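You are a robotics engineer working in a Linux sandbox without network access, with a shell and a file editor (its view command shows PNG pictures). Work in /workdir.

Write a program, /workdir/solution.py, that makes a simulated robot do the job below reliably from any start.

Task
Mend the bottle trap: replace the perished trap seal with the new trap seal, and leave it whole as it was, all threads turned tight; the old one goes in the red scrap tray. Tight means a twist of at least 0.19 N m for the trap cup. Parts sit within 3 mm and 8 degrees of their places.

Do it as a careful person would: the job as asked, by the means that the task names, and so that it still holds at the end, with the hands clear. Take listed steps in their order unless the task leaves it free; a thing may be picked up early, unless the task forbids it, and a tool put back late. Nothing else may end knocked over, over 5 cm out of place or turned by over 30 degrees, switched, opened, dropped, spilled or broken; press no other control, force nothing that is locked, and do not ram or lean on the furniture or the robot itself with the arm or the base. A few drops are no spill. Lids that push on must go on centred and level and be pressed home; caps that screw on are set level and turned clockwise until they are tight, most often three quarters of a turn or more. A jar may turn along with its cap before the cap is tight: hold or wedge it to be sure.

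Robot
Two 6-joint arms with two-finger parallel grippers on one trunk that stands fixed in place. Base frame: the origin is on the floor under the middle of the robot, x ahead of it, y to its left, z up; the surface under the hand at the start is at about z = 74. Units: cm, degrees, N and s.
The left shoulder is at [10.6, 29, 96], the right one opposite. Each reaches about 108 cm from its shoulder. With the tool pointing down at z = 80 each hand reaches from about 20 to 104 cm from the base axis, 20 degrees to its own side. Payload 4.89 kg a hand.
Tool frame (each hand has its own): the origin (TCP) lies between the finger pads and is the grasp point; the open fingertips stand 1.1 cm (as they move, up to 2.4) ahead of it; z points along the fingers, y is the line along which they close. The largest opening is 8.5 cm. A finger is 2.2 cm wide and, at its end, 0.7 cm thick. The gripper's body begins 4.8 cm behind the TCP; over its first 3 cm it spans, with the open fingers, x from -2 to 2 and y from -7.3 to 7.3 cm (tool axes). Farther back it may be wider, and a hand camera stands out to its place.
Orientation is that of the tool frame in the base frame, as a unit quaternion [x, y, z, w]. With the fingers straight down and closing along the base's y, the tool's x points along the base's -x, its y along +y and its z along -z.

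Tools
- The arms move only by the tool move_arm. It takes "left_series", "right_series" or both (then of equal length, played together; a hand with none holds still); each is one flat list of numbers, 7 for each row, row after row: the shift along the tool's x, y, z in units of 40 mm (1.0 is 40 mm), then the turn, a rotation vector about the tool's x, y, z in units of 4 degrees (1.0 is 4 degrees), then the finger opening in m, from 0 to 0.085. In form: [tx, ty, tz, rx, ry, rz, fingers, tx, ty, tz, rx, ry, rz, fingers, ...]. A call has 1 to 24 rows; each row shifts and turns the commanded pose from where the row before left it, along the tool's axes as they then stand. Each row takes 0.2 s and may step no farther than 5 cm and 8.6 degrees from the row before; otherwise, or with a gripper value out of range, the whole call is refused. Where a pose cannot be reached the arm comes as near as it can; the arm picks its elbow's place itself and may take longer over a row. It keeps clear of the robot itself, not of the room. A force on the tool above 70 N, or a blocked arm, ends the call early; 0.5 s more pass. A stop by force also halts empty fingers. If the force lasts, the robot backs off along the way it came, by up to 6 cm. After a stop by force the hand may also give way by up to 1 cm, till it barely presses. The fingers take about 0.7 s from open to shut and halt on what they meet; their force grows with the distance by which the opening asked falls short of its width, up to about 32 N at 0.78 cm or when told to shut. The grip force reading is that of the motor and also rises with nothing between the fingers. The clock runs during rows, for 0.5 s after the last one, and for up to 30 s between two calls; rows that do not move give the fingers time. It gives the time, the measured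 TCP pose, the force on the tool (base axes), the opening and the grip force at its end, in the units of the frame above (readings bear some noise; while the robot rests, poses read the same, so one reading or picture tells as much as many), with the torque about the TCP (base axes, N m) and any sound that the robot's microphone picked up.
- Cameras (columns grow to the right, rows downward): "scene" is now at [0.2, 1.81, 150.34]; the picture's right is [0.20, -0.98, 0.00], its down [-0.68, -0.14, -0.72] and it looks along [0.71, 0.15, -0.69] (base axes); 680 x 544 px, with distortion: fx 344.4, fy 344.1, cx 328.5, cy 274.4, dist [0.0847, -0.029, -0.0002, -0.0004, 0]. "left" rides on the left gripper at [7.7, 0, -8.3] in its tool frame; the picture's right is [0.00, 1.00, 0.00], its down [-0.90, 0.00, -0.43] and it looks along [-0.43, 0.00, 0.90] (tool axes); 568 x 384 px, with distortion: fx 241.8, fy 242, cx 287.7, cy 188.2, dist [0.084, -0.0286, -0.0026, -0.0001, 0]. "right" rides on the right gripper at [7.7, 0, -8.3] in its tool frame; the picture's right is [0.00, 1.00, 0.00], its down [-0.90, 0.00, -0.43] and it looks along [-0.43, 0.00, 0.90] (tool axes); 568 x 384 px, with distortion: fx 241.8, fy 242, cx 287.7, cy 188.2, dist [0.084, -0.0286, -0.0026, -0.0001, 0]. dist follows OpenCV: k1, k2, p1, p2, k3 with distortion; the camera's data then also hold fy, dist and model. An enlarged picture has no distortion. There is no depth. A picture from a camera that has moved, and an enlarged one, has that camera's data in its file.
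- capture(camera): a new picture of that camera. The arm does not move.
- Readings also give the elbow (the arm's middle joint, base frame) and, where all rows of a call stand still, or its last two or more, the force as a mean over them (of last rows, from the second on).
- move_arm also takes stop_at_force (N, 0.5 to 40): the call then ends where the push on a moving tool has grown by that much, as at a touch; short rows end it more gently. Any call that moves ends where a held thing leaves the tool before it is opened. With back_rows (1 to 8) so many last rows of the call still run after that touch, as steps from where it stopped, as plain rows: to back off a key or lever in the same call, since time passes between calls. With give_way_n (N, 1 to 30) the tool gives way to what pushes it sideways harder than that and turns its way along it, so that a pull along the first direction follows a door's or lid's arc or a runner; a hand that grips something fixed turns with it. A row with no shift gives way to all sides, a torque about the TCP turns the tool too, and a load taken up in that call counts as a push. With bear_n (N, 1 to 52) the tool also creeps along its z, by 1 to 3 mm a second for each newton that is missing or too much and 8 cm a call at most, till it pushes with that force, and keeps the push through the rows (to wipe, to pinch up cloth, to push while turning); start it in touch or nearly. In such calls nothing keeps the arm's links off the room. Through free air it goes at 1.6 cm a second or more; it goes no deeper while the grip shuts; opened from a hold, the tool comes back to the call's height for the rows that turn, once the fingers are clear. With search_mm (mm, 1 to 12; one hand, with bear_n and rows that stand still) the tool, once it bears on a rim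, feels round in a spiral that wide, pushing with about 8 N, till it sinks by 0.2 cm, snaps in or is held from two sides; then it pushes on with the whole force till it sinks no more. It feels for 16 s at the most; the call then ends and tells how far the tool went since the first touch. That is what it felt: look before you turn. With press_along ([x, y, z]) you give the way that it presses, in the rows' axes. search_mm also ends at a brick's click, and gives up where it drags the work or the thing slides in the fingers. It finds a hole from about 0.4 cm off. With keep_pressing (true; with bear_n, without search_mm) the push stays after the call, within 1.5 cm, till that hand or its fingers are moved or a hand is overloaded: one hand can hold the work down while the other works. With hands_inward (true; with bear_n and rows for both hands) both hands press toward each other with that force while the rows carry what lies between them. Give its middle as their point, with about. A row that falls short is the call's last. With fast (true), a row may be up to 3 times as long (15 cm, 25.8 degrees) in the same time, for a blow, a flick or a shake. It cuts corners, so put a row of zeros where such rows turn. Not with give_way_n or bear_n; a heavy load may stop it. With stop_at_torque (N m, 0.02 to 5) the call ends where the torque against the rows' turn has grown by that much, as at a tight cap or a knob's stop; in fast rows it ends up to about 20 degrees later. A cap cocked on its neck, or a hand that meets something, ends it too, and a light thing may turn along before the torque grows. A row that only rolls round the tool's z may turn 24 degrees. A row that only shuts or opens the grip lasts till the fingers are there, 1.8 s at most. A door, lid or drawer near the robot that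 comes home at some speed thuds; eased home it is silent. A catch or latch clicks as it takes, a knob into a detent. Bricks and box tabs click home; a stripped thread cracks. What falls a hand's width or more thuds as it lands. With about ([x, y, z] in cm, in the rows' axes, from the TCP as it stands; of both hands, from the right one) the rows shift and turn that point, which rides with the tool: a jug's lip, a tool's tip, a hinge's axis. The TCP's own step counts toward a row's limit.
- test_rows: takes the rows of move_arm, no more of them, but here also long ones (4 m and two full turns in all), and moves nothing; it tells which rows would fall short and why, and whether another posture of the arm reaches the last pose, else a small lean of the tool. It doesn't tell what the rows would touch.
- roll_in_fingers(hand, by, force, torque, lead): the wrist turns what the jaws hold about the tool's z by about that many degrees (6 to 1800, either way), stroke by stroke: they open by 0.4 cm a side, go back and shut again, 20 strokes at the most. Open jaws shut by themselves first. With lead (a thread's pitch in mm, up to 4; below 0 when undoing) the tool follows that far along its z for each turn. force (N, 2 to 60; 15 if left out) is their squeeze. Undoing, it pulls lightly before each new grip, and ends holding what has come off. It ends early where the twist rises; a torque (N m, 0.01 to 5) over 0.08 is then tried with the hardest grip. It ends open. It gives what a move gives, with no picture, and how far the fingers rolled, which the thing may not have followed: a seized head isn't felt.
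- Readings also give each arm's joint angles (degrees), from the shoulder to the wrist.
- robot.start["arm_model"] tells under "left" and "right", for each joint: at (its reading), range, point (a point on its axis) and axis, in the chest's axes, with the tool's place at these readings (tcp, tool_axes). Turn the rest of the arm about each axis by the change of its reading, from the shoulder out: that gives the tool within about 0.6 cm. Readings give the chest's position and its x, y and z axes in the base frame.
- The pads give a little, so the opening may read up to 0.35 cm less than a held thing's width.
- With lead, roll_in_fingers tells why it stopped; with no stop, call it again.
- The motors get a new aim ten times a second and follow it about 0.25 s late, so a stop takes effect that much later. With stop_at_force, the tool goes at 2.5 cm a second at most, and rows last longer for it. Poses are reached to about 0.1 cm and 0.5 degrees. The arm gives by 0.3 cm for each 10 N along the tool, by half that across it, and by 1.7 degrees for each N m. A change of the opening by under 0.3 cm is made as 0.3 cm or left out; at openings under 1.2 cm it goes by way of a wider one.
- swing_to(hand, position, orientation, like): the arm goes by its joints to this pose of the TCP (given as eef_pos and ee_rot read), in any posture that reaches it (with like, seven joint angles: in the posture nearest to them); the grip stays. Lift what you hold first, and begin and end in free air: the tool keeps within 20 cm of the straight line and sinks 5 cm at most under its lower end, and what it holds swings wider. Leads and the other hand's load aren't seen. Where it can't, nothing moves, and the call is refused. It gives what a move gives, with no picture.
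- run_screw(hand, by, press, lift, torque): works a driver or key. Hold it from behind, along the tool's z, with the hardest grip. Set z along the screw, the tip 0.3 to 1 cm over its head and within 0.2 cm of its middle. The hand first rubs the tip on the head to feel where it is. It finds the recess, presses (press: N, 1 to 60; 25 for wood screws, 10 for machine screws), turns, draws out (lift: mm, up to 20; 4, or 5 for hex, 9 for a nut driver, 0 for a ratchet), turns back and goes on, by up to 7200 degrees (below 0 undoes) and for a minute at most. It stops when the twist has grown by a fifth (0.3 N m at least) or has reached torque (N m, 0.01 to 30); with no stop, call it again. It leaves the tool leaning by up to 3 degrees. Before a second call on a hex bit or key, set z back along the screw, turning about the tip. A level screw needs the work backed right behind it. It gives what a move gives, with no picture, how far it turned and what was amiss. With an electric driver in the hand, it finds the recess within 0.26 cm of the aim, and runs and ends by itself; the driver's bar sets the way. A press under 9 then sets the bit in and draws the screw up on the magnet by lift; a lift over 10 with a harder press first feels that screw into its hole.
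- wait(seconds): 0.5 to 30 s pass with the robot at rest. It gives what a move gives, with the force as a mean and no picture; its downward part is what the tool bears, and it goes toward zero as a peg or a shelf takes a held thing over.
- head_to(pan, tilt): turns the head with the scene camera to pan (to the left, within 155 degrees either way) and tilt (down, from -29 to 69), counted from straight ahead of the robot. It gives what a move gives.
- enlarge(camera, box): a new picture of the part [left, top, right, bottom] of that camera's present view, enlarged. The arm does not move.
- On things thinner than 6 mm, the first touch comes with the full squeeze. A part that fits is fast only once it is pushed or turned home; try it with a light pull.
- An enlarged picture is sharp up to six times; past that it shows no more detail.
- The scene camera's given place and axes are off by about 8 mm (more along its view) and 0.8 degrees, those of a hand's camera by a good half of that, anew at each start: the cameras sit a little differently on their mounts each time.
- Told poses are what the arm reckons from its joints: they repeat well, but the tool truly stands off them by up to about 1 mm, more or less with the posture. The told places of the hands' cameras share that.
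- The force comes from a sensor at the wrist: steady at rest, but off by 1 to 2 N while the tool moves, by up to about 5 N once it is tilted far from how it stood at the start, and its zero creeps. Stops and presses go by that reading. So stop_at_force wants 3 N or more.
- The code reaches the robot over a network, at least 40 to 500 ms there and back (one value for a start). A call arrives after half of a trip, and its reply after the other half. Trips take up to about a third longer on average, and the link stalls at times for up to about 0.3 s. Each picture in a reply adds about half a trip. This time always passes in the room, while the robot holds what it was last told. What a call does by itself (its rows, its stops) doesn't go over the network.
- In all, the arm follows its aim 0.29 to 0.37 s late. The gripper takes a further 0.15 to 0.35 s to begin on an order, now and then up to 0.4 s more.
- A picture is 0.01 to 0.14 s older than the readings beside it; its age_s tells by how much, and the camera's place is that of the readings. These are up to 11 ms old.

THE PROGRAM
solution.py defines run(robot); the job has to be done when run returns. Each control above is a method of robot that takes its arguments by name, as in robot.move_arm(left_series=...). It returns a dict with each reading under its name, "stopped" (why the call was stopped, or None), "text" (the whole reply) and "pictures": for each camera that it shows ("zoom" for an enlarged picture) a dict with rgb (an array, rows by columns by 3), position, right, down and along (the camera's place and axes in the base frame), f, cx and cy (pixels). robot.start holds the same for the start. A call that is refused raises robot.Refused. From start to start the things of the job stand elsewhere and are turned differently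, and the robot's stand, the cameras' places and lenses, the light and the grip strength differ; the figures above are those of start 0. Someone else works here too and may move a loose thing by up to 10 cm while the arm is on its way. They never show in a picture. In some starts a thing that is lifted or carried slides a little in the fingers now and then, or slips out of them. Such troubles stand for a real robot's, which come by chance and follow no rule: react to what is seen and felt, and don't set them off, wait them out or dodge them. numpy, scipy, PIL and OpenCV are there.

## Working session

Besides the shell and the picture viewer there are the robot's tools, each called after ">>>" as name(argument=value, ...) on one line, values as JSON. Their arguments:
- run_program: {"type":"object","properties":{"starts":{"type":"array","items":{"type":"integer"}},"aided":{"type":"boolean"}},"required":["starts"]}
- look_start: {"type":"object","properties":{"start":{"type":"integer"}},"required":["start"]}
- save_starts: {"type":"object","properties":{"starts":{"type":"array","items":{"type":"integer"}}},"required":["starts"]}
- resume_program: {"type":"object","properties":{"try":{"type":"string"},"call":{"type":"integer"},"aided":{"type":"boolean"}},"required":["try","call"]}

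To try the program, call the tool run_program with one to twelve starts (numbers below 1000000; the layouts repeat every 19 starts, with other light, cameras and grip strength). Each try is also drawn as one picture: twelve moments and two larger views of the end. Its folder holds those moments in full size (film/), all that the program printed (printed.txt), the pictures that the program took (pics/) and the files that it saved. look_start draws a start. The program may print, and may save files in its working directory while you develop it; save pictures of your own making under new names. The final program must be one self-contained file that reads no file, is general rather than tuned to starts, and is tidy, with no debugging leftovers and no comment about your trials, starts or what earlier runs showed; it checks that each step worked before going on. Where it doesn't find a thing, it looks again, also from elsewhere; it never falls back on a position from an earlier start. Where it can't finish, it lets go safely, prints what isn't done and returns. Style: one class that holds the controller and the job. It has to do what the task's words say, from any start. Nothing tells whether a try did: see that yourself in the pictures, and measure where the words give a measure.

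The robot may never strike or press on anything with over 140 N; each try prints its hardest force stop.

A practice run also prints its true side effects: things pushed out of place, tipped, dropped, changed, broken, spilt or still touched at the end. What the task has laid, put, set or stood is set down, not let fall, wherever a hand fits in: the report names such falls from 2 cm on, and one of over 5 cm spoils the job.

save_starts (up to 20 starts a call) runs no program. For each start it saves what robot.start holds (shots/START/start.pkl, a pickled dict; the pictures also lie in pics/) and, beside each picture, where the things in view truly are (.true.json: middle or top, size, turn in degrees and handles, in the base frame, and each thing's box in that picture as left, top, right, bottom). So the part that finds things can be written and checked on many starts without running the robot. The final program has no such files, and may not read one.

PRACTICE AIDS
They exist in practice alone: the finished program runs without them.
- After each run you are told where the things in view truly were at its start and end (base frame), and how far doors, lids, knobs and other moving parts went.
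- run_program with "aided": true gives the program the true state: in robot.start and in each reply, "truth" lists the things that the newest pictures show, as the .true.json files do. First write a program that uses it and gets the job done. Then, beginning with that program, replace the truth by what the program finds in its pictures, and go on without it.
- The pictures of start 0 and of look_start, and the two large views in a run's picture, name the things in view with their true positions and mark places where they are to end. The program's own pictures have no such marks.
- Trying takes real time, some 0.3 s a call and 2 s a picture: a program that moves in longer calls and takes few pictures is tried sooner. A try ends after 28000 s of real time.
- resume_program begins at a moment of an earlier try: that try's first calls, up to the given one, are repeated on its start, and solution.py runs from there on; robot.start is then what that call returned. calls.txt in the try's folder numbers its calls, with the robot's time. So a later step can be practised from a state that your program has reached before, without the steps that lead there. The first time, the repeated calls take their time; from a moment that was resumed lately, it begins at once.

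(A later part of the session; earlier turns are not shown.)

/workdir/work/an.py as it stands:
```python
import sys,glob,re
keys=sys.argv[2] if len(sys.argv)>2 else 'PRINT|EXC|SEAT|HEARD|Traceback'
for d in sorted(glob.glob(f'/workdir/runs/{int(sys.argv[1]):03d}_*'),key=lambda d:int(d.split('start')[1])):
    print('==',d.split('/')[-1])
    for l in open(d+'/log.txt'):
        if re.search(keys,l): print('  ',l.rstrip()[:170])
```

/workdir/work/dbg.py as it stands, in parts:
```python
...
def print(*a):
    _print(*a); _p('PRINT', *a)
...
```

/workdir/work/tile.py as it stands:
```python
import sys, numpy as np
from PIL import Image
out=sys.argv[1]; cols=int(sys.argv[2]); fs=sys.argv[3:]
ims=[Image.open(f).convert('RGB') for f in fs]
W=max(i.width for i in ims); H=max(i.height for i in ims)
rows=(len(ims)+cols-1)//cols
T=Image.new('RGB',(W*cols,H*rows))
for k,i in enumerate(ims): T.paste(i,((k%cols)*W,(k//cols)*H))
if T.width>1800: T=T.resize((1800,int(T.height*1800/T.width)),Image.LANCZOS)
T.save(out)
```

>>> run_program(starts=[160,161,162,163,164,165,166,167,168,169,170,171], aided=true)

```text
start 160: the program ran to its end; ended at 633 s after 302 calls; force stops 0; side effects: none; picture: runs/067_start160/film.png
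truly, at the start (base frame, cm): new trap seal middle [59.8, 26.9, 74.4], turned -28.0 degrees; trap cup middle [63.5, 15.0, 84.7], turned -90.0 degrees; red scrap tray top [66.5, -12.0, 74.4], turned -90.0 degrees; scrap tray middle [66.5, -12.0, 75.2], turned -90.0 degrees; leaflet middle [96.9, 27.0, 87.3], turned -92.0 degrees
truly, at the end (base frame, cm): trap cup middle [63.5, 15.0, 84.8], turned 152.0 degrees; perished trap seal middle [66.7, -12.1, 74.8], turned -137.0 degrees; red scrap tray top [66.5, -12.0, 74.4], turned -90.0 degrees; scrap tray middle [66.5, -12.0, 75.2], turned -90.0 degrees; leaflet middle [96.9, 27.0, 87.3], turned -92.0 degrees
The old seal slipped from the fingers.
The old seal is not in the tray yet.
The trap is mended.

start 161: the program ran to its end; ended at 497 s after 278 calls; force stops 0; side effects: none; picture: runs/067_start161/film.png
truly, at the start (base frame, cm): new trap seal middle [87.3, 23.6, 74.4], turned 39.0 degrees; trap cup middle [78.5, 20.0, 84.7], turned -90.0 degrees; red scrap tray top [84.2, 5.7, 74.4], turned 41.0 degrees
truly, at the end (base frame, cm): trap cup middle [78.5, 20.0, 84.8], turned -61.0 degrees; perished trap seal middle [84.3, 5.6, 74.8], turned -151.0 degrees; red scrap tray top [84.2, 5.7, 74.4], turned 41.0 degrees; scrap tray middle [84.2, 5.7, 75.2], turned 41.0 degrees; leaflet middle [107.7, 17.9, 87.3], turned -101.0 degrees
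The new seal was not where it had been seen.
The trap is mended.

start 162: the program ran to its end; ended at 482 s after 263 calls; force stops 0; side effects: none; picture: runs/067_start162/film.png
truly, at the start (base frame, cm): new trap seal middle [52.9, -8.2, 74.4], turned -108.0 degrees; trap cup middle [58.5, 5.0, 84.7], turned -90.0 degrees; red scrap tray top [61.5, -22.0, 74.4], turned -90.0 degrees; scrap tray middle [61.5, -22.0, 75.2], turned -90.0 degrees; leaflet middle [78.9, 13.1, 87.3], turned -99.0 degrees
truly, at the end (base frame, cm): new trap seal middle [58.5, 5.0, 83.2], turned -101.0 degrees; trap cup middle [58.5, 5.0, 84.8], turned -74.0 degrees; perished trap seal middle [61.6, -21.9, 74.8], turned -99.0 degrees; red scrap tray top [61.5, -22.0, 74.4], turned -90.0 degrees; leaflet middle [78.9, 13.1, 87.3], turned -99.0 degrees; scrap tray middle [61.5, -22.0, 75.2], turned -90.0 degrees
The trap is mended.

start 163: the program ran to its end; ended at 655 s after 343 calls; force stops 0; side effects: none; picture: runs/067_start163/film.png
truly, at the start (base frame, cm): new trap seal middle [55.6, -12.9, 74.4], turned 86.0 degrees; trap cup middle [63.5, 0.0, 84.7], turned -90.0 degrees; red scrap tray top [66.5, -27.0, 74.4], turned -90.0 degrees; scrap tray middle [66.5, -27.0, 75.2], turned -90.0 degrees; leaflet middle [84.4, -2.9, 87.3], turned -90.0 degrees
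truly, at the end (base frame, cm): new trap seal middle [63.6, -0.1, 83.2], turned 82.0 degrees; trap cup middle [63.5, 0.0, 84.8], turned -53.0 degrees; perished trap seal middle [66.3, -27.2, 74.8], turned -141.0 degrees; red scrap tray top [66.5, -27.0, 74.4], turned -90.0 degrees; leaflet middle [84.4, -2.9, 87.3], turned -90.0 degrees; scrap tray middle [66.5, -27.0, 75.2], turned -90.0 degrees
The cup slipped from the fingers.
The old seal slipped from the fingers.
The old seal is not in the tray yet.
The cup slipped from the fingers.
The cup is not the right way up.
The cup slipped from the fingers.
The trap is mended.

start 164: the program ran to its end; ended at 509 s after 294 calls; force stops 0; side effects: none; picture: runs/067_start164/film.png
truly, at the start (base frame, cm): new trap seal middle [84.2, 4.2, 74.4], turned -89.0 degrees; trap cup middle [73.5, 5.0, 84.7], turned -90.0 degrees; red scrap tray top [76.5, -22.0, 74.4], turned -90.0 degrees; scrap tray middle [76.5, -22.0, 75.2], turned -90.0 degrees
truly, at the end (base frame, cm): new trap seal middle [73.5, 4.9, 83.2], turned -91.0 degrees; trap cup middle [73.5, 5.0, 84.8], turned -58.0 degrees; perished trap seal middle [76.6, -21.9, 74.8], turned -92.0 degrees; red scrap tray top [76.5, -22.0, 74.4], turned -90.0 degrees; leaflet middle [106.7, 10.4, 87.3], turned -90.0 degrees; scrap tray middle [76.5, -22.0, 75.2], turned -90.0 degrees
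The new seal was not where it had been seen.
The trap is mended.

start 165: the program ran to its end; ended at 466 s after 259 calls; force stops 0; side effects: none; picture: runs/067_start165/film.png
truly, at the start (base frame, cm): new trap seal middle [63.3, -6.3, 74.4], turned 149.0 degrees; trap cup middle [73.5, 5.0, 84.7], turned -90.0 degrees; red scrap tray top [76.5, -22.0, 74.4], turned -90.0 degrees
truly, at the end (base frame, cm): new trap seal middle [73.6, 5.0, 83.2], turned 150.0 degrees; trap cup middle [73.5, 5.0, 84.8], turned -81.0 degrees; red scrap tray top [76.5, -22.0, 74.4], turned -90.0 degrees; leaflet middle [99.9, -1.1, 87.3], turned -77.0 degrees; scrap tray middle [76.5, -22.0, 75.2], turned -90.0 degrees
The trap is mended.

start 166: the program ran to its end; ended at 533 s after 284 calls; force stops 0; side effects: none; picture: runs/067_start166/film.png
truly, at the start (base frame, cm): new trap seal middle [82.8, 14.3, 74.4], turned 136.0 degrees; trap cup middle [68.5, 20.0, 84.7], turned -90.0 degrees; red scrap tray top [71.5, -7.0, 74.4], turned -90.0 degrees; scrap tray middle [71.5, -7.0, 75.2], turned -90.0 degrees
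truly, at the end (base frame, cm): trap cup middle [68.5, 20.0, 84.8], turned 163.0 degrees; perished trap seal middle [71.6, -7.1, 74.8], turned -87.0 degrees; red scrap tray top [71.5, -7.0, 74.4], turned -90.0 degrees; leaflet middle [100.7, 17.6, 87.3], turned -94.0 degrees; scrap tray middle [71.5, -7.0, 75.2], turned -90.0 degrees
The trap is mended.

start 167: the program ran to its end; ended at 536 s after 279 calls; force stops 0; side effects: none; picture: runs/067_start167/film.png
truly, at the start (base frame, cm): new trap seal middle [64.0, -8.1, 74.4], turned -121.0 degrees; trap cup middle [68.5, 5.0, 84.7], turned -90.0 degrees; red scrap tray top [71.5, -22.0, 74.4], turned -90.0 degrees; scrap tray middle [71.5, -22.0, 75.2], turned -90.0 degrees
truly, at the end (base frame, cm): new trap seal middle [68.5, 5.0, 83.2], turned -120.0 degrees; trap cup middle [68.5, 5.0, 84.8], turned -81.0 degrees; perished trap seal middle [71.7, -22.0, 74.8], turned -94.0 degrees; red scrap tray top [71.5, -22.0, 74.4], turned -90.0 degrees; leaflet middle [97.4, 11.1, 87.3], turned -85.0 degrees; scrap tray middle [71.5, -22.0, 75.2], turned -90.0 degrees
The new seal was not where it had been seen.
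The trap is mended.

start 168: the program ran to its end; ended at 606 s after 283 calls; force stops 0; side effects: none; picture: runs/067_start168/film.png
truly, at the start (base frame, cm): new trap seal middle [52.5, 6.8, 74.4], turned -164.0 degrees; trap cup middle [63.5, 5.0, 84.7], turned -90.0 degrees; red scrap tray top [66.5, -22.0, 74.4], turned -90.0 degrees; scrap tray middle [66.5, -22.0, 75.2], turned -90.0 degrees
truly, at the end (base frame, cm): new trap seal middle [63.5, 5.0, 83.2], turned -159.0 degrees; trap cup middle [63.5, 5.0, 84.8], turned -74.0 degrees; perished trap seal middle [66.6, -21.9, 74.8], turned -99.0 degrees; red scrap tray top [66.5, -22.0, 74.4], turned -90.0 degrees; leaflet middle [93.8, -2.8, 87.3], turned -105.0 degrees; scrap tray middle [66.5, -22.0, 75.2], turned -90.0 degrees
The sieve was not where it had been seen.
The trap is mended.

start 169: the program ran to its end; ended at 582 s after 287 calls; force stops 0; side effects: none; picture: runs/067_start169/film.png
truly, at the start (base frame, cm): new trap seal middle [63.7, 28.0, 74.4], turned 17.0 degrees; trap cup middle [68.5, 20.0, 84.7], turned -90.0 degrees; red scrap tray top [71.4, 3.1, 74.4], turned 124.0 degrees; scrap tray middle [71.4, 3.1, 75.2], turned 124.0 degrees
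truly, at the end (base frame, cm): trap cup middle [68.5, 20.0, 84.8], turned -62.0 degrees; perished trap seal middle [71.4, 3.0, 74.8], turned -111.0 degrees; red scrap tray top [71.4, 3.1, 74.4], turned 124.0 degrees; scrap tray middle [71.4, 3.1, 75.2], turned 124.0 degrees; leaflet middle [96.8, 22.8, 87.3], turned -84.0 degrees
The old seal slipped from the fingers.
The old seal is not in the tray yet.
The trap is mended.

start 170: the program ran to its end; ended at 487 s after 258 calls; force stops 0; side effects: none; picture: runs/067_start170/film.png
truly, at the start (base frame, cm): new trap seal middle [69.3, 2.2, 74.4], turned -106.0 degrees; trap cup middle [73.5, 15.0, 84.7], turned -90.0 degrees; red scrap tray top [76.5, -12.0, 74.4], turned -90.0 degrees
truly, at the end (base frame, cm): trap cup middle [73.5, 15.0, 84.8], turned -62.0 degrees; perished trap seal middle [76.5, -12.1, 74.8], turned -89.0 degrees; red scrap tray top [76.5, -12.0, 74.4], turned -90.0 degrees; leaflet middle [103.8, 6.6, 87.3], turned -107.0 degrees; scrap tray middle [76.5, -12.0, 75.2], turned -90.0 degrees
The trap is mended.

start 171: the program ran to its end; ended at 465 s after 267 calls; force stops 0; side effects: none; picture: runs/067_start171/film.png
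truly, at the start (base frame, cm): new trap seal middle [79.0, 31.2, 74.4], turned 6.0 degrees; trap cup middle [78.5, 20.0, 84.7], turned -90.0 degrees; red scrap tray top [81.5, -7.0, 74.4], turned -90.0 degrees
truly, at the end (base frame, cm): trap cup middle [78.5, 20.0, 84.8], turned -55.0 degrees; perished trap seal middle [81.9, -7.2, 74.8], turned -99.0 degrees; red scrap tray top [81.5, -7.0, 74.4], turned -90.0 degrees; leaflet middle [105.2, 11.5, 87.3], turned -76.0 degrees; scrap tray middle [81.5, -7.0, 75.2], turned -90.0 degrees
The trap is mended.
```

```bash
cd /workdir; python work/an.py 67 'PRINT|EXC|SEAT|HEARD|TWIST|Traceback|askew|STOP'
```

```text
== 067_start160
      STOP 249.9 stopped in row 2 (left hand): the held thing left the tool; the commanded pose is now the measured o 3.81 at [-0.04  0.02 14.52]
      STOP 253.1 stopped in row 1 (left hand): the held thing left the tool; the commanded pose is now the measured o 3.52 at [ 0.06  0.02 16.73]
   PRINT The old seal slipped from the fingers.
   PRINT The old seal is not in the tray yet.
    281.9 askew old seal -> None
      STOP 306.0 stopped in row 2 (left hand): the held thing left the tool; the commanded pose is now the measured o 3.55 at [ 0.03  0.01 14.41]
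      STOP 359.6 stopped in row 1 (left hand): it sank and bears again, or is held from two sides; the commanded pose 0.99 at [ 1.89 -0.62 14.2 ]
    375.3 askew new seal -> None
      SEAT new seal [ 0.02 -0.1   9.2 ] tilt 0
      STOP 421.9 stopped in row 1 (left hand): it sank and bears again, or is held from two sides; the commanded pose 3.84 at [ 0.03  0.13 12.52]
      SEAT sieve [ 0.02 -0.   11.5 ] tilt 0
      SEAT cup [ 0.02 -0.   10.8 ] tilt 0
      TWIST 0.30
   PRINT The trap is mended.
== 067_start161
      STOP 189.6 stopped in row 2 (left hand): the held thing left the tool; the commanded pose is now the measured o 3.6 at [-0.09  0.01 14.44]
   PRINT The new seal was not where it had been seen.
      STOP 271.9 stopped in row 1 (left hand): it sank and bears again, or is held from two sides; the commanded pose 1.03 at [ 1.18 -1.49 14.22]
    284.3 askew new seal -> None
      SEAT new seal [ 0.  -0.   9.2] tilt 0
      SEAT sieve [ 0.  -0.  11.5] tilt 0
      SEAT cup [ 0.  -0.  10.8] tilt 0
      TWIST 0.35
   PRINT The trap is mended.
== 067_start162
      STOP 194.7 stopped in row 4 (right hand): the held thing left the tool; the commanded pose is now the measured  3.76 at [-0.04  0.02 13.04]
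      STOP 241.2 stopped in row 1 (right hand): it sank and bears again, or is held from two sides; the commanded pos 0.99 at [-1.37 -1.21 14.24]
    253.4 askew new seal -> None
      SEAT new seal [ 0.04 -0.01  9.2 ] tilt 0
      STOP 294.8 stopped in row 1 (right hand): it sank and bears again, or is held from two sides; the commanded pos 3.87 at [-0.29  0.12 12.52]
      SEAT sieve [-0.06 -0.11 11.5 ] tilt 0
      SEAT cup [ 0.04 -0.01 10.8 ] tilt 0
      TWIST 0.32
   PRINT The trap is mended.
== 067_start163
      STOP 129.2 stopped in row 6 (right hand): the held thing left the tool; the commanded pose is now the measured  0.64 at [-2.04  0.71 21.49]
   PRINT The cup slipped from the fingers.
      STOP 233.4 stopped in row 2 (right hand): the held thing left the tool; the commanded pose is now the measured  3.47 at [ 0.    0.03 14.31]
   PRINT The old seal slipped from the fingers.
   PRINT The old seal is not in the tray yet.
    258.5 askew old seal -> 180
      STOP 272.2 stopped in row 6 (right hand): the held thing left the tool; the commanded pose is now the measured  3.63 at [-0.02  0.   13.51]
    340.9 askew new seal -> None
      SEAT new seal [ 0.04 -0.12  9.2 ] tilt 0
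      STOP 382.9 stopped in row 1 (right hand): it sank and bears again, or is held from two sides; the commanded pos 3.8 at [ 0.    0.33 12.52]
      SEAT sieve [ 0.14 -0.02 11.5 ] tilt 0
      STOP 414.0 stopped in row 8 (right hand): the held thing left the tool; the commanded pose is now the measured  2.69 at [-15.08   5.67  19.23]
   PRINT The cup slipped from the fingers.
   PRINT The cup is not the right way up.
      STOP 459.2 stopped in row 6 (right hand): the held thing left the tool; the commanded pose is now the measured  0.0 at [-13.27   1.72  15.4 ]
   PRINT The cup slipped from the fingers.
      SEAT cup [ 0.04 -0.02 10.8 ] tilt 0
      TWIST 0.31
   PRINT The trap is mended.
== 067_start164
      STOP 185.8 stopped in row 2 (right hand): the held thing left the tool; the commanded pose is now the measured  3.61 at [-0.05  0.03 14.39]
      STOP 188.2 stopped in row 1 (right hand): the held thing left the tool; the commanded pose is now the measured  3.61 at [-0.02 -0.04 16.44]
   PRINT The new seal was not where it had been seen.
      STOP 286.9 stopped in row 1 (right hand): it sank and bears again, or is held from two sides; the commanded pos 1.03 at [ 1.95  0.15 14.21]
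    298.4 askew new seal -> None
      SEAT new seal [ 0.04 -0.13  9.2 ] tilt 0
      STOP 338.9 stopped in row 1 (right hand): it sank and bears again, or is held from two sides; the commanded pos 3.8 at [-0.12  0.15 12.43]
      SEAT sieve [ 0.04 -0.13 11.5 ] tilt 0
      SEAT cup [ 0.04 -0.03 10.8 ] tilt 0
      TWIST 0.32
   PRINT The trap is mended.
== 067_start165
      STOP 188.0 stopped in row 2 (right hand): the held thing left the tool; the commanded pose is now the measured  3.56 at [-0.05  0.01 14.39]
      STOP 232.1 stopped in row 1 (right hand): it sank and bears again, or is held from two sides; the commanded pos 1.04 at [-1.61 -1.13 14.24]
    244.1 askew new seal -> None
      SEAT new seal [ 0.06 -0.02  9.2 ] tilt 0
      STOP 284.0 stopped in row 1 (right hand): it sank and bears again, or is held from two sides; the commanded pos 3.8 at [-0.05  0.07 12.49]
      SEAT sieve [-0.04 -0.12 11.5 ] tilt 0
      SEAT cup [-0.04 -0.02 10.8 ] tilt 0
      TWIST 0.32
   PRINT The trap is mended.
== 067_start166
      STOP 248.5 stopped in row 3 (left hand): the held thing left the tool; the commanded pose is now the measured o 3.6 at [ 0.01  0.13 13.4 ]
      STOP 295.2 stopped in row 1 (left hand): it sank and bears again, or is held from two sides; the commanded pose 1.0 at [-1.15  1.45 14.23]
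    309.0 askew new seal -> None
      SEAT new seal [ 0.03 -0.09  9.2 ] tilt 0
      STOP 349.4 stopped in row 1 (left hand): it sank and bears again, or is held from two sides; the commanded pose 3.87 at [-0.05  0.17 12.54]
      SEAT sieve [ 0.13 -0.09 11.5 ] tilt 0
      SEAT cup [ 0.03  0.01 10.8 ] tilt 0
      TWIST 0.35
   PRINT The trap is mended.
== 067_start167
      STOP 205.1 stopped in row 4 (right hand): the held thing left the tool; the commanded pose is now the measured  3.56 at [ 0.02  0.06 13.22]
   PRINT The new seal was not where it had been seen.
    306.7 askew new seal -> None
      SEAT new seal [ 0.03 -0.09  9.2 ] tilt 0
      STOP 349.5 stopped in row 1 (right hand): it sank and bears again, or is held from two sides; the commanded pos 3.84 at [-0.09  0.18 12.5 ]
      SEAT sieve [ 0.03 -0.19 11.5 ] tilt 0
      SEAT cup [ 0.03 -0.09 10.8 ] tilt 0
      TWIST 0.33
   PRINT The trap is mended.
== 067_start168
      STOP 219.3 stopped in row 2 (right hand): the held thing left the tool; the commanded pose is now the measured  3.6 at [-0.03 -0.07 14.5 ]
      STOP 269.6 stopped in row 1 (right hand): it sank and bears again, or is held from two sides; the commanded pos 1.03 at [-1.16 -1.33 14.25]
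    283.9 askew new seal -> None
      SEAT new seal [ 0.06 -0.06  9.2 ] tilt 0
   PRINT The sieve was not where it had been seen.
      STOP 367.3 stopped in row 1 (right hand): it sank and bears again, or is held from two sides; the commanded pos 3.84 at [-0.28  0.06 12.47]
      SEAT sieve [-0.04 -0.06 11.5 ] tilt 0
      SEAT cup [ 0.06 -0.06 10.8 ] tilt 0
      TWIST 0.31
   PRINT The trap is mended.
== 067_start169
      STOP 204.9 stopped in row 2 (left hand): the held thing left the tool; the commanded pose is now the measured o 3.47 at [-0.1  -0.03 14.79]
   PRINT The old seal slipped from the fingers.
   PRINT The old seal is not in the tray yet.
    232.2 askew old seal -> None
      STOP 255.7 stopped in row 2 (left hand): the held thing left the tool; the commanded pose is now the measured o 3.55 at [-0.    0.06 13.98]
    331.4 askew new seal -> None
      SEAT new seal [ 0.06 -0.06  9.2 ] tilt 0
      SEAT sieve [-0.04 -0.16 11.5 ] tilt 0
      SEAT cup [-0.04 -0.06 10.8 ] tilt 0
      TWIST 0.32
   PRINT The trap is mended.
== 067_start170
      STOP 200.6 stopped in row 2 (left hand): the held thing left the tool; the commanded pose is now the measured o 3.53 at [-0.08  0.01 14.29]
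      STOP 249.1 stopped in row 1 (left hand): it sank and bears again, or is held from two sides; the commanded pose 0.99 at [ 1.45 -1.22 14.22]
    261.6 askew new seal -> None
      SEAT new seal [0.   0.03 9.2 ] tilt 0
      STOP 305.9 stopped in row 1 (left hand): it sank and bears again, or is held from two sides; the commanded pose 3.89 at [ 0.13  0.16 12.49]
      SEAT sieve [ 0.1   0.03 11.5 ] tilt 0
      SEAT cup [ 0.    0.03 10.8 ] tilt 0
      TWIST 0.30
   PRINT The trap is mended.
== 067_start171
      STOP 192.7 stopped in row 2 (left hand): the held thing left the tool; the commanded pose is now the measured o 3.6 at [-0.09 -0.01 14.38]
      STOP 238.6 stopped in row 1 (left hand): it sank and bears again, or is held from two sides; the commanded pose 1.04 at [-1.51  0.8  14.2 ]
    250.6 askew new seal -> None
      STOP 259.7 stopped in row 3 (left hand): the held thing left the tool; the commanded pose is now the measured o 3.67 at [-0.03 -0.02 17.36]
      SEAT new seal [0.03 0.02 9.2 ] tilt 0
      STOP 289.7 stopped in row 1 (left hand): it sank and bears again, or is held from two sides; the commanded pose 3.89 at [-0.07  0.12 12.52]
      SEAT sieve [ 0.03 -0.08 11.5 ] tilt 0
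      SEAT cup [ 0.03  0.02 10.8 ] tilt 0
      TWIST 0.28
   PRINT The trap is mended.
```

```bash
cd /workdir; ls pics | head -30; ls runs | head -20; ls runs/001*/pics 2>/dev/null | head -30; grep -l "zoom" -r runs/00*/calls.txt 2>/dev/null | head; ls runs/*/pics/*zoom*.png 2>/dev/null | head
```

```text
002_start0
003_start1
004_start1
005_start1
006_start1
007_start1
008_start1
009_start1
010_start1
011_start1
012_start1
013_start1
014_start2
015_start13
015_start2
016_start1
017_start1
018_start1
019_start2
020_start2
runs/002_start0/pics/001_zoom.png
runs/002_start0/pics/002_zoom.png
runs/002_start0/pics/003_zoom.png
runs/002_start0/pics/004_zoom.png
runs/002_start0/pics/005_zoom.png
runs/003_start1/pics/004_zoom.png
runs/004_start1/pics/065_zoom.png
runs/004_start1/pics/068_zoom.png
runs/004_start1/pics/071_zoom.png
runs/005_start1/pics/058_zoom.png
```

View /workdir/runs/067_start163/film.png

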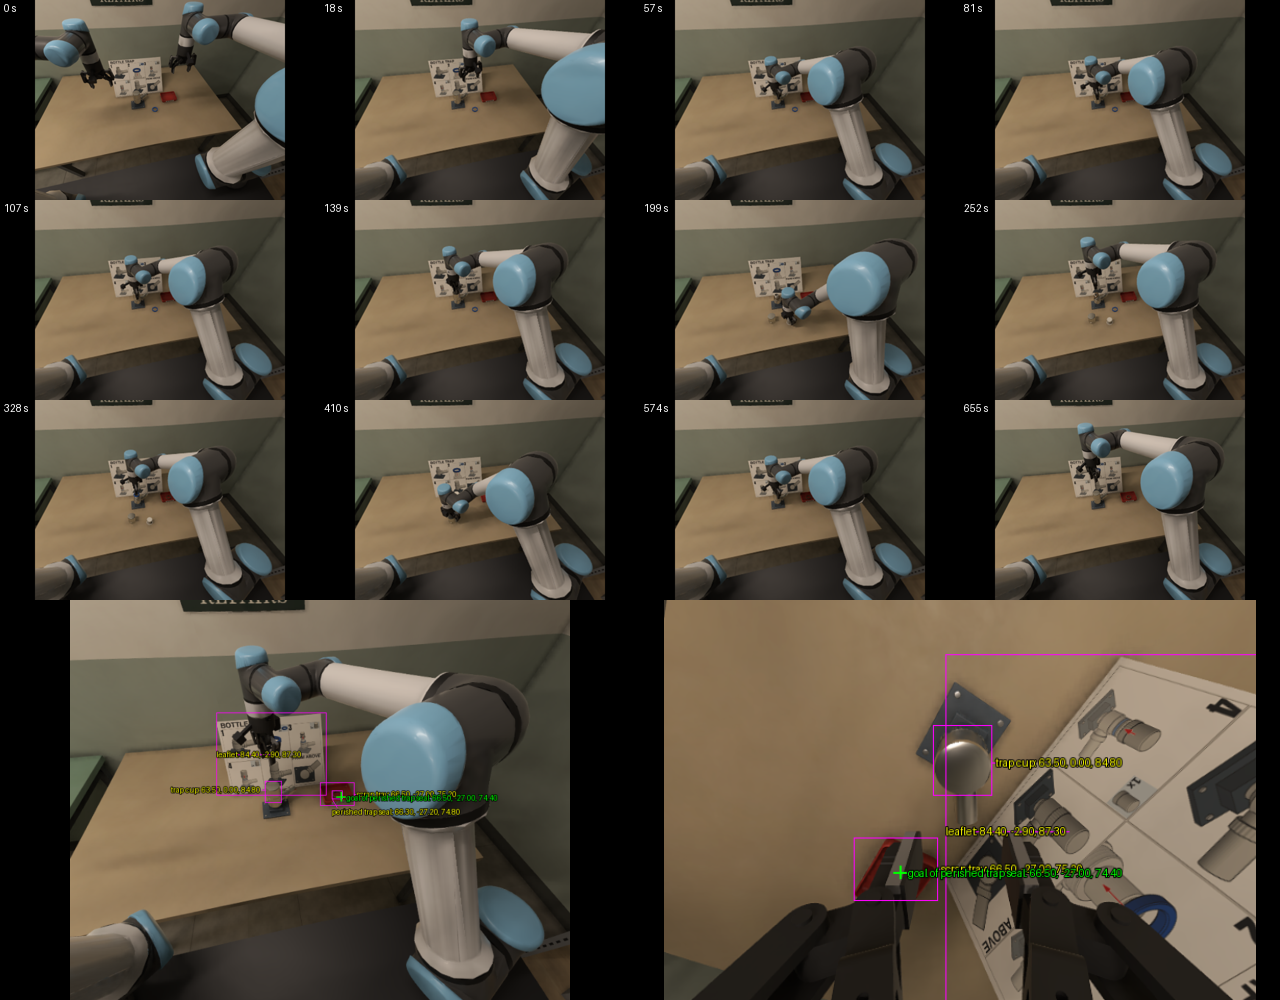

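```bash
cd /workdir; python work/tile.py /workdir/work/t.png 3 runs/002_start0/pics/00[1-5]_zoom.png runs/003_start1/pics/004_zoom.png; python -c "
from PIL import Image
print(Image.open('/workdir/work/t.png').size)"
```

```text
(1800, 961)
```

View /workdir/work/t.png

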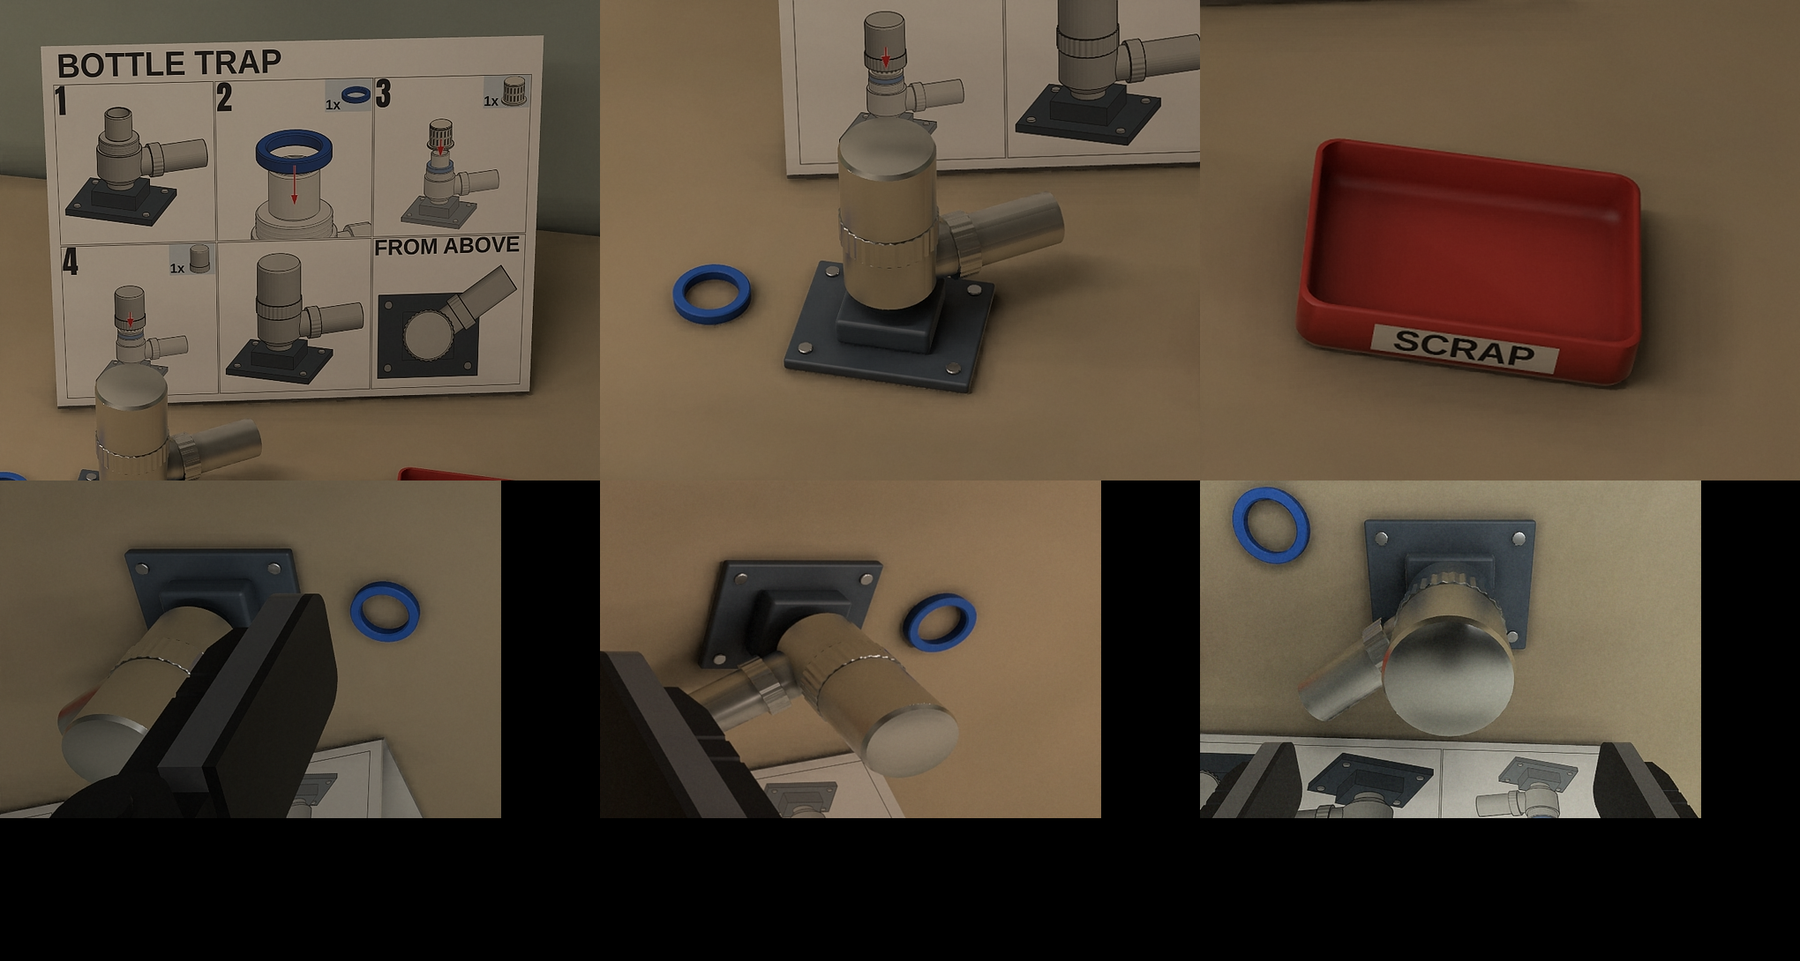

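```bash
cd /workdir; for d in runs/067_*; do echo $d $(grep -E " probe " $d/log.txt | awk '{print $4}' | tr '\n' ' ') $(grep TWIST $d/log.txt) $(grep -c "torque stop" $d/log.txt); done; ls runs/067_start160
```

```text
runs/067_start160 14.00 13.48 11.79 13.46 14.95 14.03 TWIST 0.30 0
runs/067_start161 14.04 13.45 11.77 13.47 14.92 14.03 TWIST 0.35 0
runs/067_start162 14.02 13.49 11.80 13.49 14.96 14.04 TWIST 0.32 0
runs/067_start163 14.00 14.93 13.47 11.77 13.44 13.45 14.94 14.03 TWIST 0.31 0
runs/067_start164 14.01 13.47 11.78 13.47 14.92 14.03 TWIST 0.32 0
runs/067_start165 14.07 13.51 11.80 13.50 14.94 14.05 TWIST 0.32 0
runs/067_start166 14.00 13.47 11.78 13.47 14.95 14.02 TWIST 0.35 0
runs/067_start167 14.03 13.49 11.78 13.48 14.95 14.04 TWIST 0.33 0
runs/067_start168 14.07 13.46 11.77 13.46 14.93 14.04 TWIST 0.31 0
runs/067_start169 14.05 13.47 11.78 13.46 14.91 14.05 TWIST 0.32 0
runs/067_start170 14.08 13.47 11.77 13.47 14.94 14.05 TWIST 0.30 0
runs/067_start171 14.04 13.46 11.76 13.46 14.93 14.02 TWIST 0.28 0
calls.txt
film
film.png
log.txt
pics
printed.txt
solution.py
```

>>> run_program(starts=[172,173,174,175,176,177,178,179,180,181,182,183], aided=true)

```text
start 172: the program ran to its end; ended at 484 s after 262 calls; force stops 0; side effects: none; picture: runs/068_start172/film.png
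truly, at the start (base frame, cm): new trap seal middle [54.4, -6.5, 74.4], turned 73.0 degrees; trap cup middle [58.5, 5.0, 84.7], turned -90.0 degrees; red scrap tray top [61.5, -22.0, 74.4], turned -90.0 degrees; scrap tray middle [61.5, -22.0, 75.2], turned -90.0 degrees; leaflet middle [80.7, -2.7, 87.3], turned -92.0 degrees
truly, at the end (base frame, cm): new trap seal middle [58.5, 4.9, 83.2], turned 84.0 degrees; trap cup middle [58.5, 5.0, 84.8], turned -72.0 degrees; perished trap seal middle [61.4, -22.0, 74.8], turned -104.0 degrees; red scrap tray top [61.5, -22.0, 74.4], turned -90.0 degrees; leaflet middle [80.7, -2.7, 87.3], turned -92.0 degrees; scrap tray middle [61.5, -22.0, 75.2], turned -90.0 degrees
The trap is mended.

start 173: the program ran to its end; ended at 502 s after 260 calls; force stops 0; side effects: none; picture: runs/068_start173/film.png
truly, at the start (base frame, cm): new trap seal middle [55.0, -7.4, 74.4], turned -87.0 degrees; trap cup middle [63.5, 10.0, 84.7], turned -90.0 degrees; red scrap tray top [66.5, -17.0, 74.4], turned -90.0 degrees; scrap tray middle [66.5, -17.0, 75.2], turned -90.0 degrees; leaflet middle [87.9, 12.5, 87.3], turned -79.0 degrees
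truly, at the end (base frame, cm): trap cup middle [63.5, 10.0, 84.8], turned -68.0 degrees; perished trap seal middle [66.6, -17.1, 74.8], turned -95.0 degrees; red scrap tray top [66.5, -17.0, 74.4], turned -90.0 degrees; leaflet middle [87.9, 12.5, 87.3], turned -79.0 degrees; scrap tray middle [66.5, -17.0, 75.2], turned -90.0 degrees
The trap is mended.

start 174: the program ran to its end; ended at 532 s after 260 calls; force stops 0; side effects: none; picture: runs/068_start174/film.png
truly, at the start (base frame, cm): new trap seal middle [78.6, -13.7, 74.4], turned 85.0 degrees; trap cup middle [78.5, 0.0, 84.7], turned -90.0 degrees; red scrap tray top [81.5, -27.0, 74.4], turned -90.0 degrees; scrap tray middle [81.5, -27.0, 75.2], turned -90.0 degrees
truly, at the end (base frame, cm): new trap seal middle [78.5, 0.1, 83.2], turned 93.0 degrees; trap cup middle [78.5, 0.0, 84.8], turned -55.0 degrees; perished trap seal middle [81.6, -26.9, 74.8], turned -88.0 degrees; red scrap tray top [81.5, -27.0, 74.4], turned -90.0 degrees; scrap tray middle [81.5, -27.0, 75.2], turned -90.0 degrees; leaflet middle [113.6, 1.2, 87.3], turned -79.0 degrees
The trap is mended.

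start 175: the program ran to its end; ended at 527 s after 259 calls; force stops 0; side effects: none; picture: runs/068_start175/film.png
truly, at the start (base frame, cm): new trap seal middle [75.2, -0.1, 74.4], turned 176.0 degrees; trap cup middle [73.5, 15.0, 84.7], turned -90.0 degrees; red scrap tray top [64.7, -5.8, 74.4], turned -86.0 degrees; scrap tray middle [64.7, -5.8, 75.2], turned -86.0 degrees
truly, at the end (base frame, cm): trap cup middle [73.5, 15.0, 84.8], turned -56.0 degrees; perished trap seal middle [64.9, -5.9, 74.8], turned -89.0 degrees; red scrap tray top [64.7, -5.8, 74.4], turned -86.0 degrees; scrap tray middle [64.7, -5.8, 75.2], turned -86.0 degrees; leaflet middle [105.5, 7.6, 87.3], turned -105.0 degrees
The trap is mended.

start 176: the program ran to its end; ended at 350 s after 237 calls; force stops 0; side effects: hk cup on the floor; picture: runs/068_start176/film.png
truly, at the start (base frame, cm): new trap seal middle [72.7, -1.3, 74.4], turned 137.0 degrees; trap cup middle [63.5, 10.0, 84.7], turned -90.0 degrees; red scrap tray top [66.5, -17.0, 74.4], turned -90.0 degrees; scrap tray middle [66.5, -17.0, 75.2], turned -90.0 degrees
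truly, at the end (base frame, cm): new trap seal middle [72.7, -1.3, 74.4], turned 137.0 degrees; hair sieve middle [63.5, 10.0, 85.5], turned -90.0 degrees; trap cup middle [41.7, 25.5, 2.8], turned -22.0 degrees; perished trap seal middle [63.5, 10.0, 83.2], turned -90.0 degrees; red scrap tray top [66.5, -17.0, 74.4], turned -90.0 degrees; scrap tray middle [66.5, -17.0, 75.2], turned -90.0 degrees; leaflet middle [93.5, 18.0, 87.3], turned -94.0 degrees
The cup slipped from the fingers.
Stopped: the cup is not to be seen. Not done: take the cup off, take the sieve off, put the old seal in the scrap tray, fit the new seal, put the sieve back, screw the cup on tight.

start 177: the program ran to its end; ended at 626 s after 302 calls; force stops 0; side effects: none; picture: runs/068_start177/film.png
truly, at the start (base frame, cm): new trap seal middle [62.8, 3.8, 74.4], turned -92.0 degrees; trap cup middle [73.5, 10.0, 84.7], turned -90.0 degrees; red scrap tray top [76.5, -17.0, 74.4], turned -90.0 degrees; scrap tray middle [76.5, -17.0, 75.2], turned -90.0 degrees
truly, at the end (base frame, cm): trap cup middle [73.5, 10.0, 84.8], turned -53.0 degrees; perished trap seal middle [76.2, -17.0, 74.8], turned -137.0 degrees; red scrap tray top [76.5, -17.0, 74.4], turned -90.0 degrees; leaflet middle [107.3, 10.5, 87.3], turned -83.0 degrees; scrap tray middle [76.5, -17.0, 75.2], turned -90.0 degrees
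The old seal slipped from the fingers.
The old seal is not in the tray yet.
The sieve was not where it had been seen.
The trap is mended.

start 178: the program ran to its end; ended at 497 s after 262 calls; force stops 0; side effects: none; picture: runs/068_start178/film.png
truly, at the start (base frame, cm): new trap seal middle [48.5, -1.4, 74.4], turned 109.0 degrees; trap cup middle [58.5, 0.0, 84.7], turned -90.0 degrees; red scrap tray top [61.5, -27.0, 74.4], turned -90.0 degrees; scrap tray middle [61.5, -27.0, 75.2], turned -90.0 degrees; leaflet middle [81.4, -13.5, 87.3], turned -96.0 degrees
truly, at the end (base frame, cm): new trap seal middle [58.4, 0.0, 83.2], turned 106.0 degrees; trap cup middle [58.5, 0.0, 84.8], turned -72.0 degrees; perished trap seal middle [61.7, -27.1, 74.8], turned -97.0 degrees; red scrap tray top [61.5, -27.0, 74.4], turned -90.0 degrees; leaflet middle [81.4, -13.5, 87.3], turned -96.0 degrees; scrap tray middle [61.5, -27.0, 75.2], turned -90.0 degrees
The trap is mended.

start 179: the program ran to its end; ended at 738 s after 397 calls; force stops 0; side effects: none; picture: runs/068_start179/film.png
truly, at the start (base frame, cm): new trap seal middle [59.8, 26.9, 74.4], turned -28.0 degrees; trap cup middle [63.5, 15.0, 84.7], turned -90.0 degrees; red scrap tray top [66.5, -12.0, 74.4], turned -90.0 degrees; scrap tray middle [66.5, -12.0, 75.2], turned -90.0 degrees
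truly, at the end (base frame, cm): trap cup middle [63.5, 15.0, 84.8], turned 164.0 degrees; perished trap seal middle [66.4, -12.0, 74.8], turned -92.0 degrees; red scrap tray top [66.5, -12.0, 74.4], turned -90.0 degrees; scrap tray middle [66.5, -12.0, 75.2], turned -90.0 degrees; leaflet middle [96.9, 27.0, 87.3], turned -92.0 degrees
The new seal slipped from the fingers.
The new seal is not on its seat yet.
The cup slipped from the fingers.
The cup is not the right way up.
The cup slipped from the fingers.
The cup is not the right way up.
The cup is not the right way up.
The trap is mended.

start 180: the program ran to its end; ended at 582 s after 263 calls; force stops 0; side effects: none; picture: runs/068_start180/film.png
truly, at the start (base frame, cm): new trap seal middle [87.3, 23.6, 74.4], turned 39.0 degrees; trap cup middle [78.5, 20.0, 84.7], turned -90.0 degrees; red scrap tray top [84.2, 5.7, 74.4], turned 41.0 degrees
truly, at the end (base frame, cm): trap cup middle [78.5, 20.0, 84.8], turned -59.0 degrees; perished trap seal middle [84.3, 5.7, 74.8], turned -150.0 degrees; red scrap tray top [84.2, 5.7, 74.4], turned 41.0 degrees; scrap tray middle [84.2, 5.7, 75.2], turned 41.0 degrees; leaflet middle [107.7, 17.9, 87.3], turned -101.0 degrees
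The trap is mended.

start 181: the program ran to its end; ended at 583 s after 315 calls; force stops 0; side effects: none; picture: runs/068_start181/film.png
truly, at the start (base frame, cm): new trap seal middle [52.9, -8.2, 74.4], turned -108.0 degrees; trap cup middle [58.5, 5.0, 84.7], turned -90.0 degrees; red scrap tray top [61.5, -22.0, 74.4], turned -90.0 degrees; leaflet middle [78.9, 13.1, 87.3], turned -99.0 degrees; scrap tray middle [61.5, -22.0, 75.2], turned -90.0 degrees
truly, at the end (base frame, cm): new trap seal middle [58.5, 5.0, 83.2], turned -106.0 degrees; trap cup middle [58.5, 5.0, 84.8], turned -88.0 degrees; perished trap seal middle [61.2, -22.2, 74.8], turned -97.0 degrees; red scrap tray top [61.5, -22.0, 74.4], turned -90.0 degrees; leaflet middle [78.9, 13.1, 87.3], turned -99.0 degrees; scrap tray middle [61.5, -22.0, 75.2], turned -90.0 degrees
The old seal slipped from the fingers.
The old seal is not in the tray yet.
The old seal slipped from the fingers.
The old seal is not in the tray yet.
The trap is mended.

start 182: the program ran to its end; ended at 662 s after 312 calls; force stops 0; side effects: none; picture: runs/068_start182/film.png
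truly, at the start (base frame, cm): new trap seal middle [55.6, -12.9, 74.4], turned 86.0 degrees; trap cup middle [63.5, 0.0, 84.7], turned -90.0 degrees; red scrap tray top [66.5, -27.0, 74.4], turned -90.0 degrees; leaflet middle [84.4, -2.9, 87.3], turned -90.0 degrees; scrap tray middle [66.5, -27.0, 75.2], turned -90.0 degrees
truly, at the end (base frame, cm): new trap seal middle [63.5, 0.0, 83.2], turned 161.0 degrees; trap cup middle [63.5, 0.0, 84.8], turned -82.0 degrees; perished trap seal middle [66.3, -26.9, 74.8], turned -80.0 degrees; red scrap tray top [66.5, -27.0, 74.4], turned -90.0 degrees; leaflet middle [84.4, -2.9, 87.3], turned -90.0 degrees; scrap tray middle [66.5, -27.0, 75.2], turned -90.0 degrees
The new seal slipped from the fingers.
The new seal is not on its seat yet.
The sieve was not where it had been seen.
The trap is mended.

start 183: the program ran to its end; ended at 474 s after 262 calls; force stops 0; side effects: none; picture: runs/068_start183/film.png
truly, at the start (base frame, cm): new trap seal middle [84.2, 4.3, 74.4], turned -89.0 degrees; trap cup middle [73.5, 5.0, 84.7], turned -90.0 degrees; red scrap tray top [76.5, -22.0, 74.4], turned -90.0 degrees; scrap tray middle [76.5, -22.0, 75.2], turned -90.0 degrees
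truly, at the end (base frame, cm): new trap seal middle [73.4, 5.0, 83.2], turned -91.0 degrees; trap cup middle [73.5, 5.0, 84.8], turned -62.0 degrees; perished trap seal middle [76.5, -22.0, 74.8], turned -89.0 degrees; red scrap tray top [76.5, -22.0, 74.4], turned -90.0 degrees; leaflet middle [106.6, 10.5, 87.3], turned -90.0 degrees; scrap tray middle [76.5, -22.0, 75.2], turned -90.0 degrees
The trap is mended.
```

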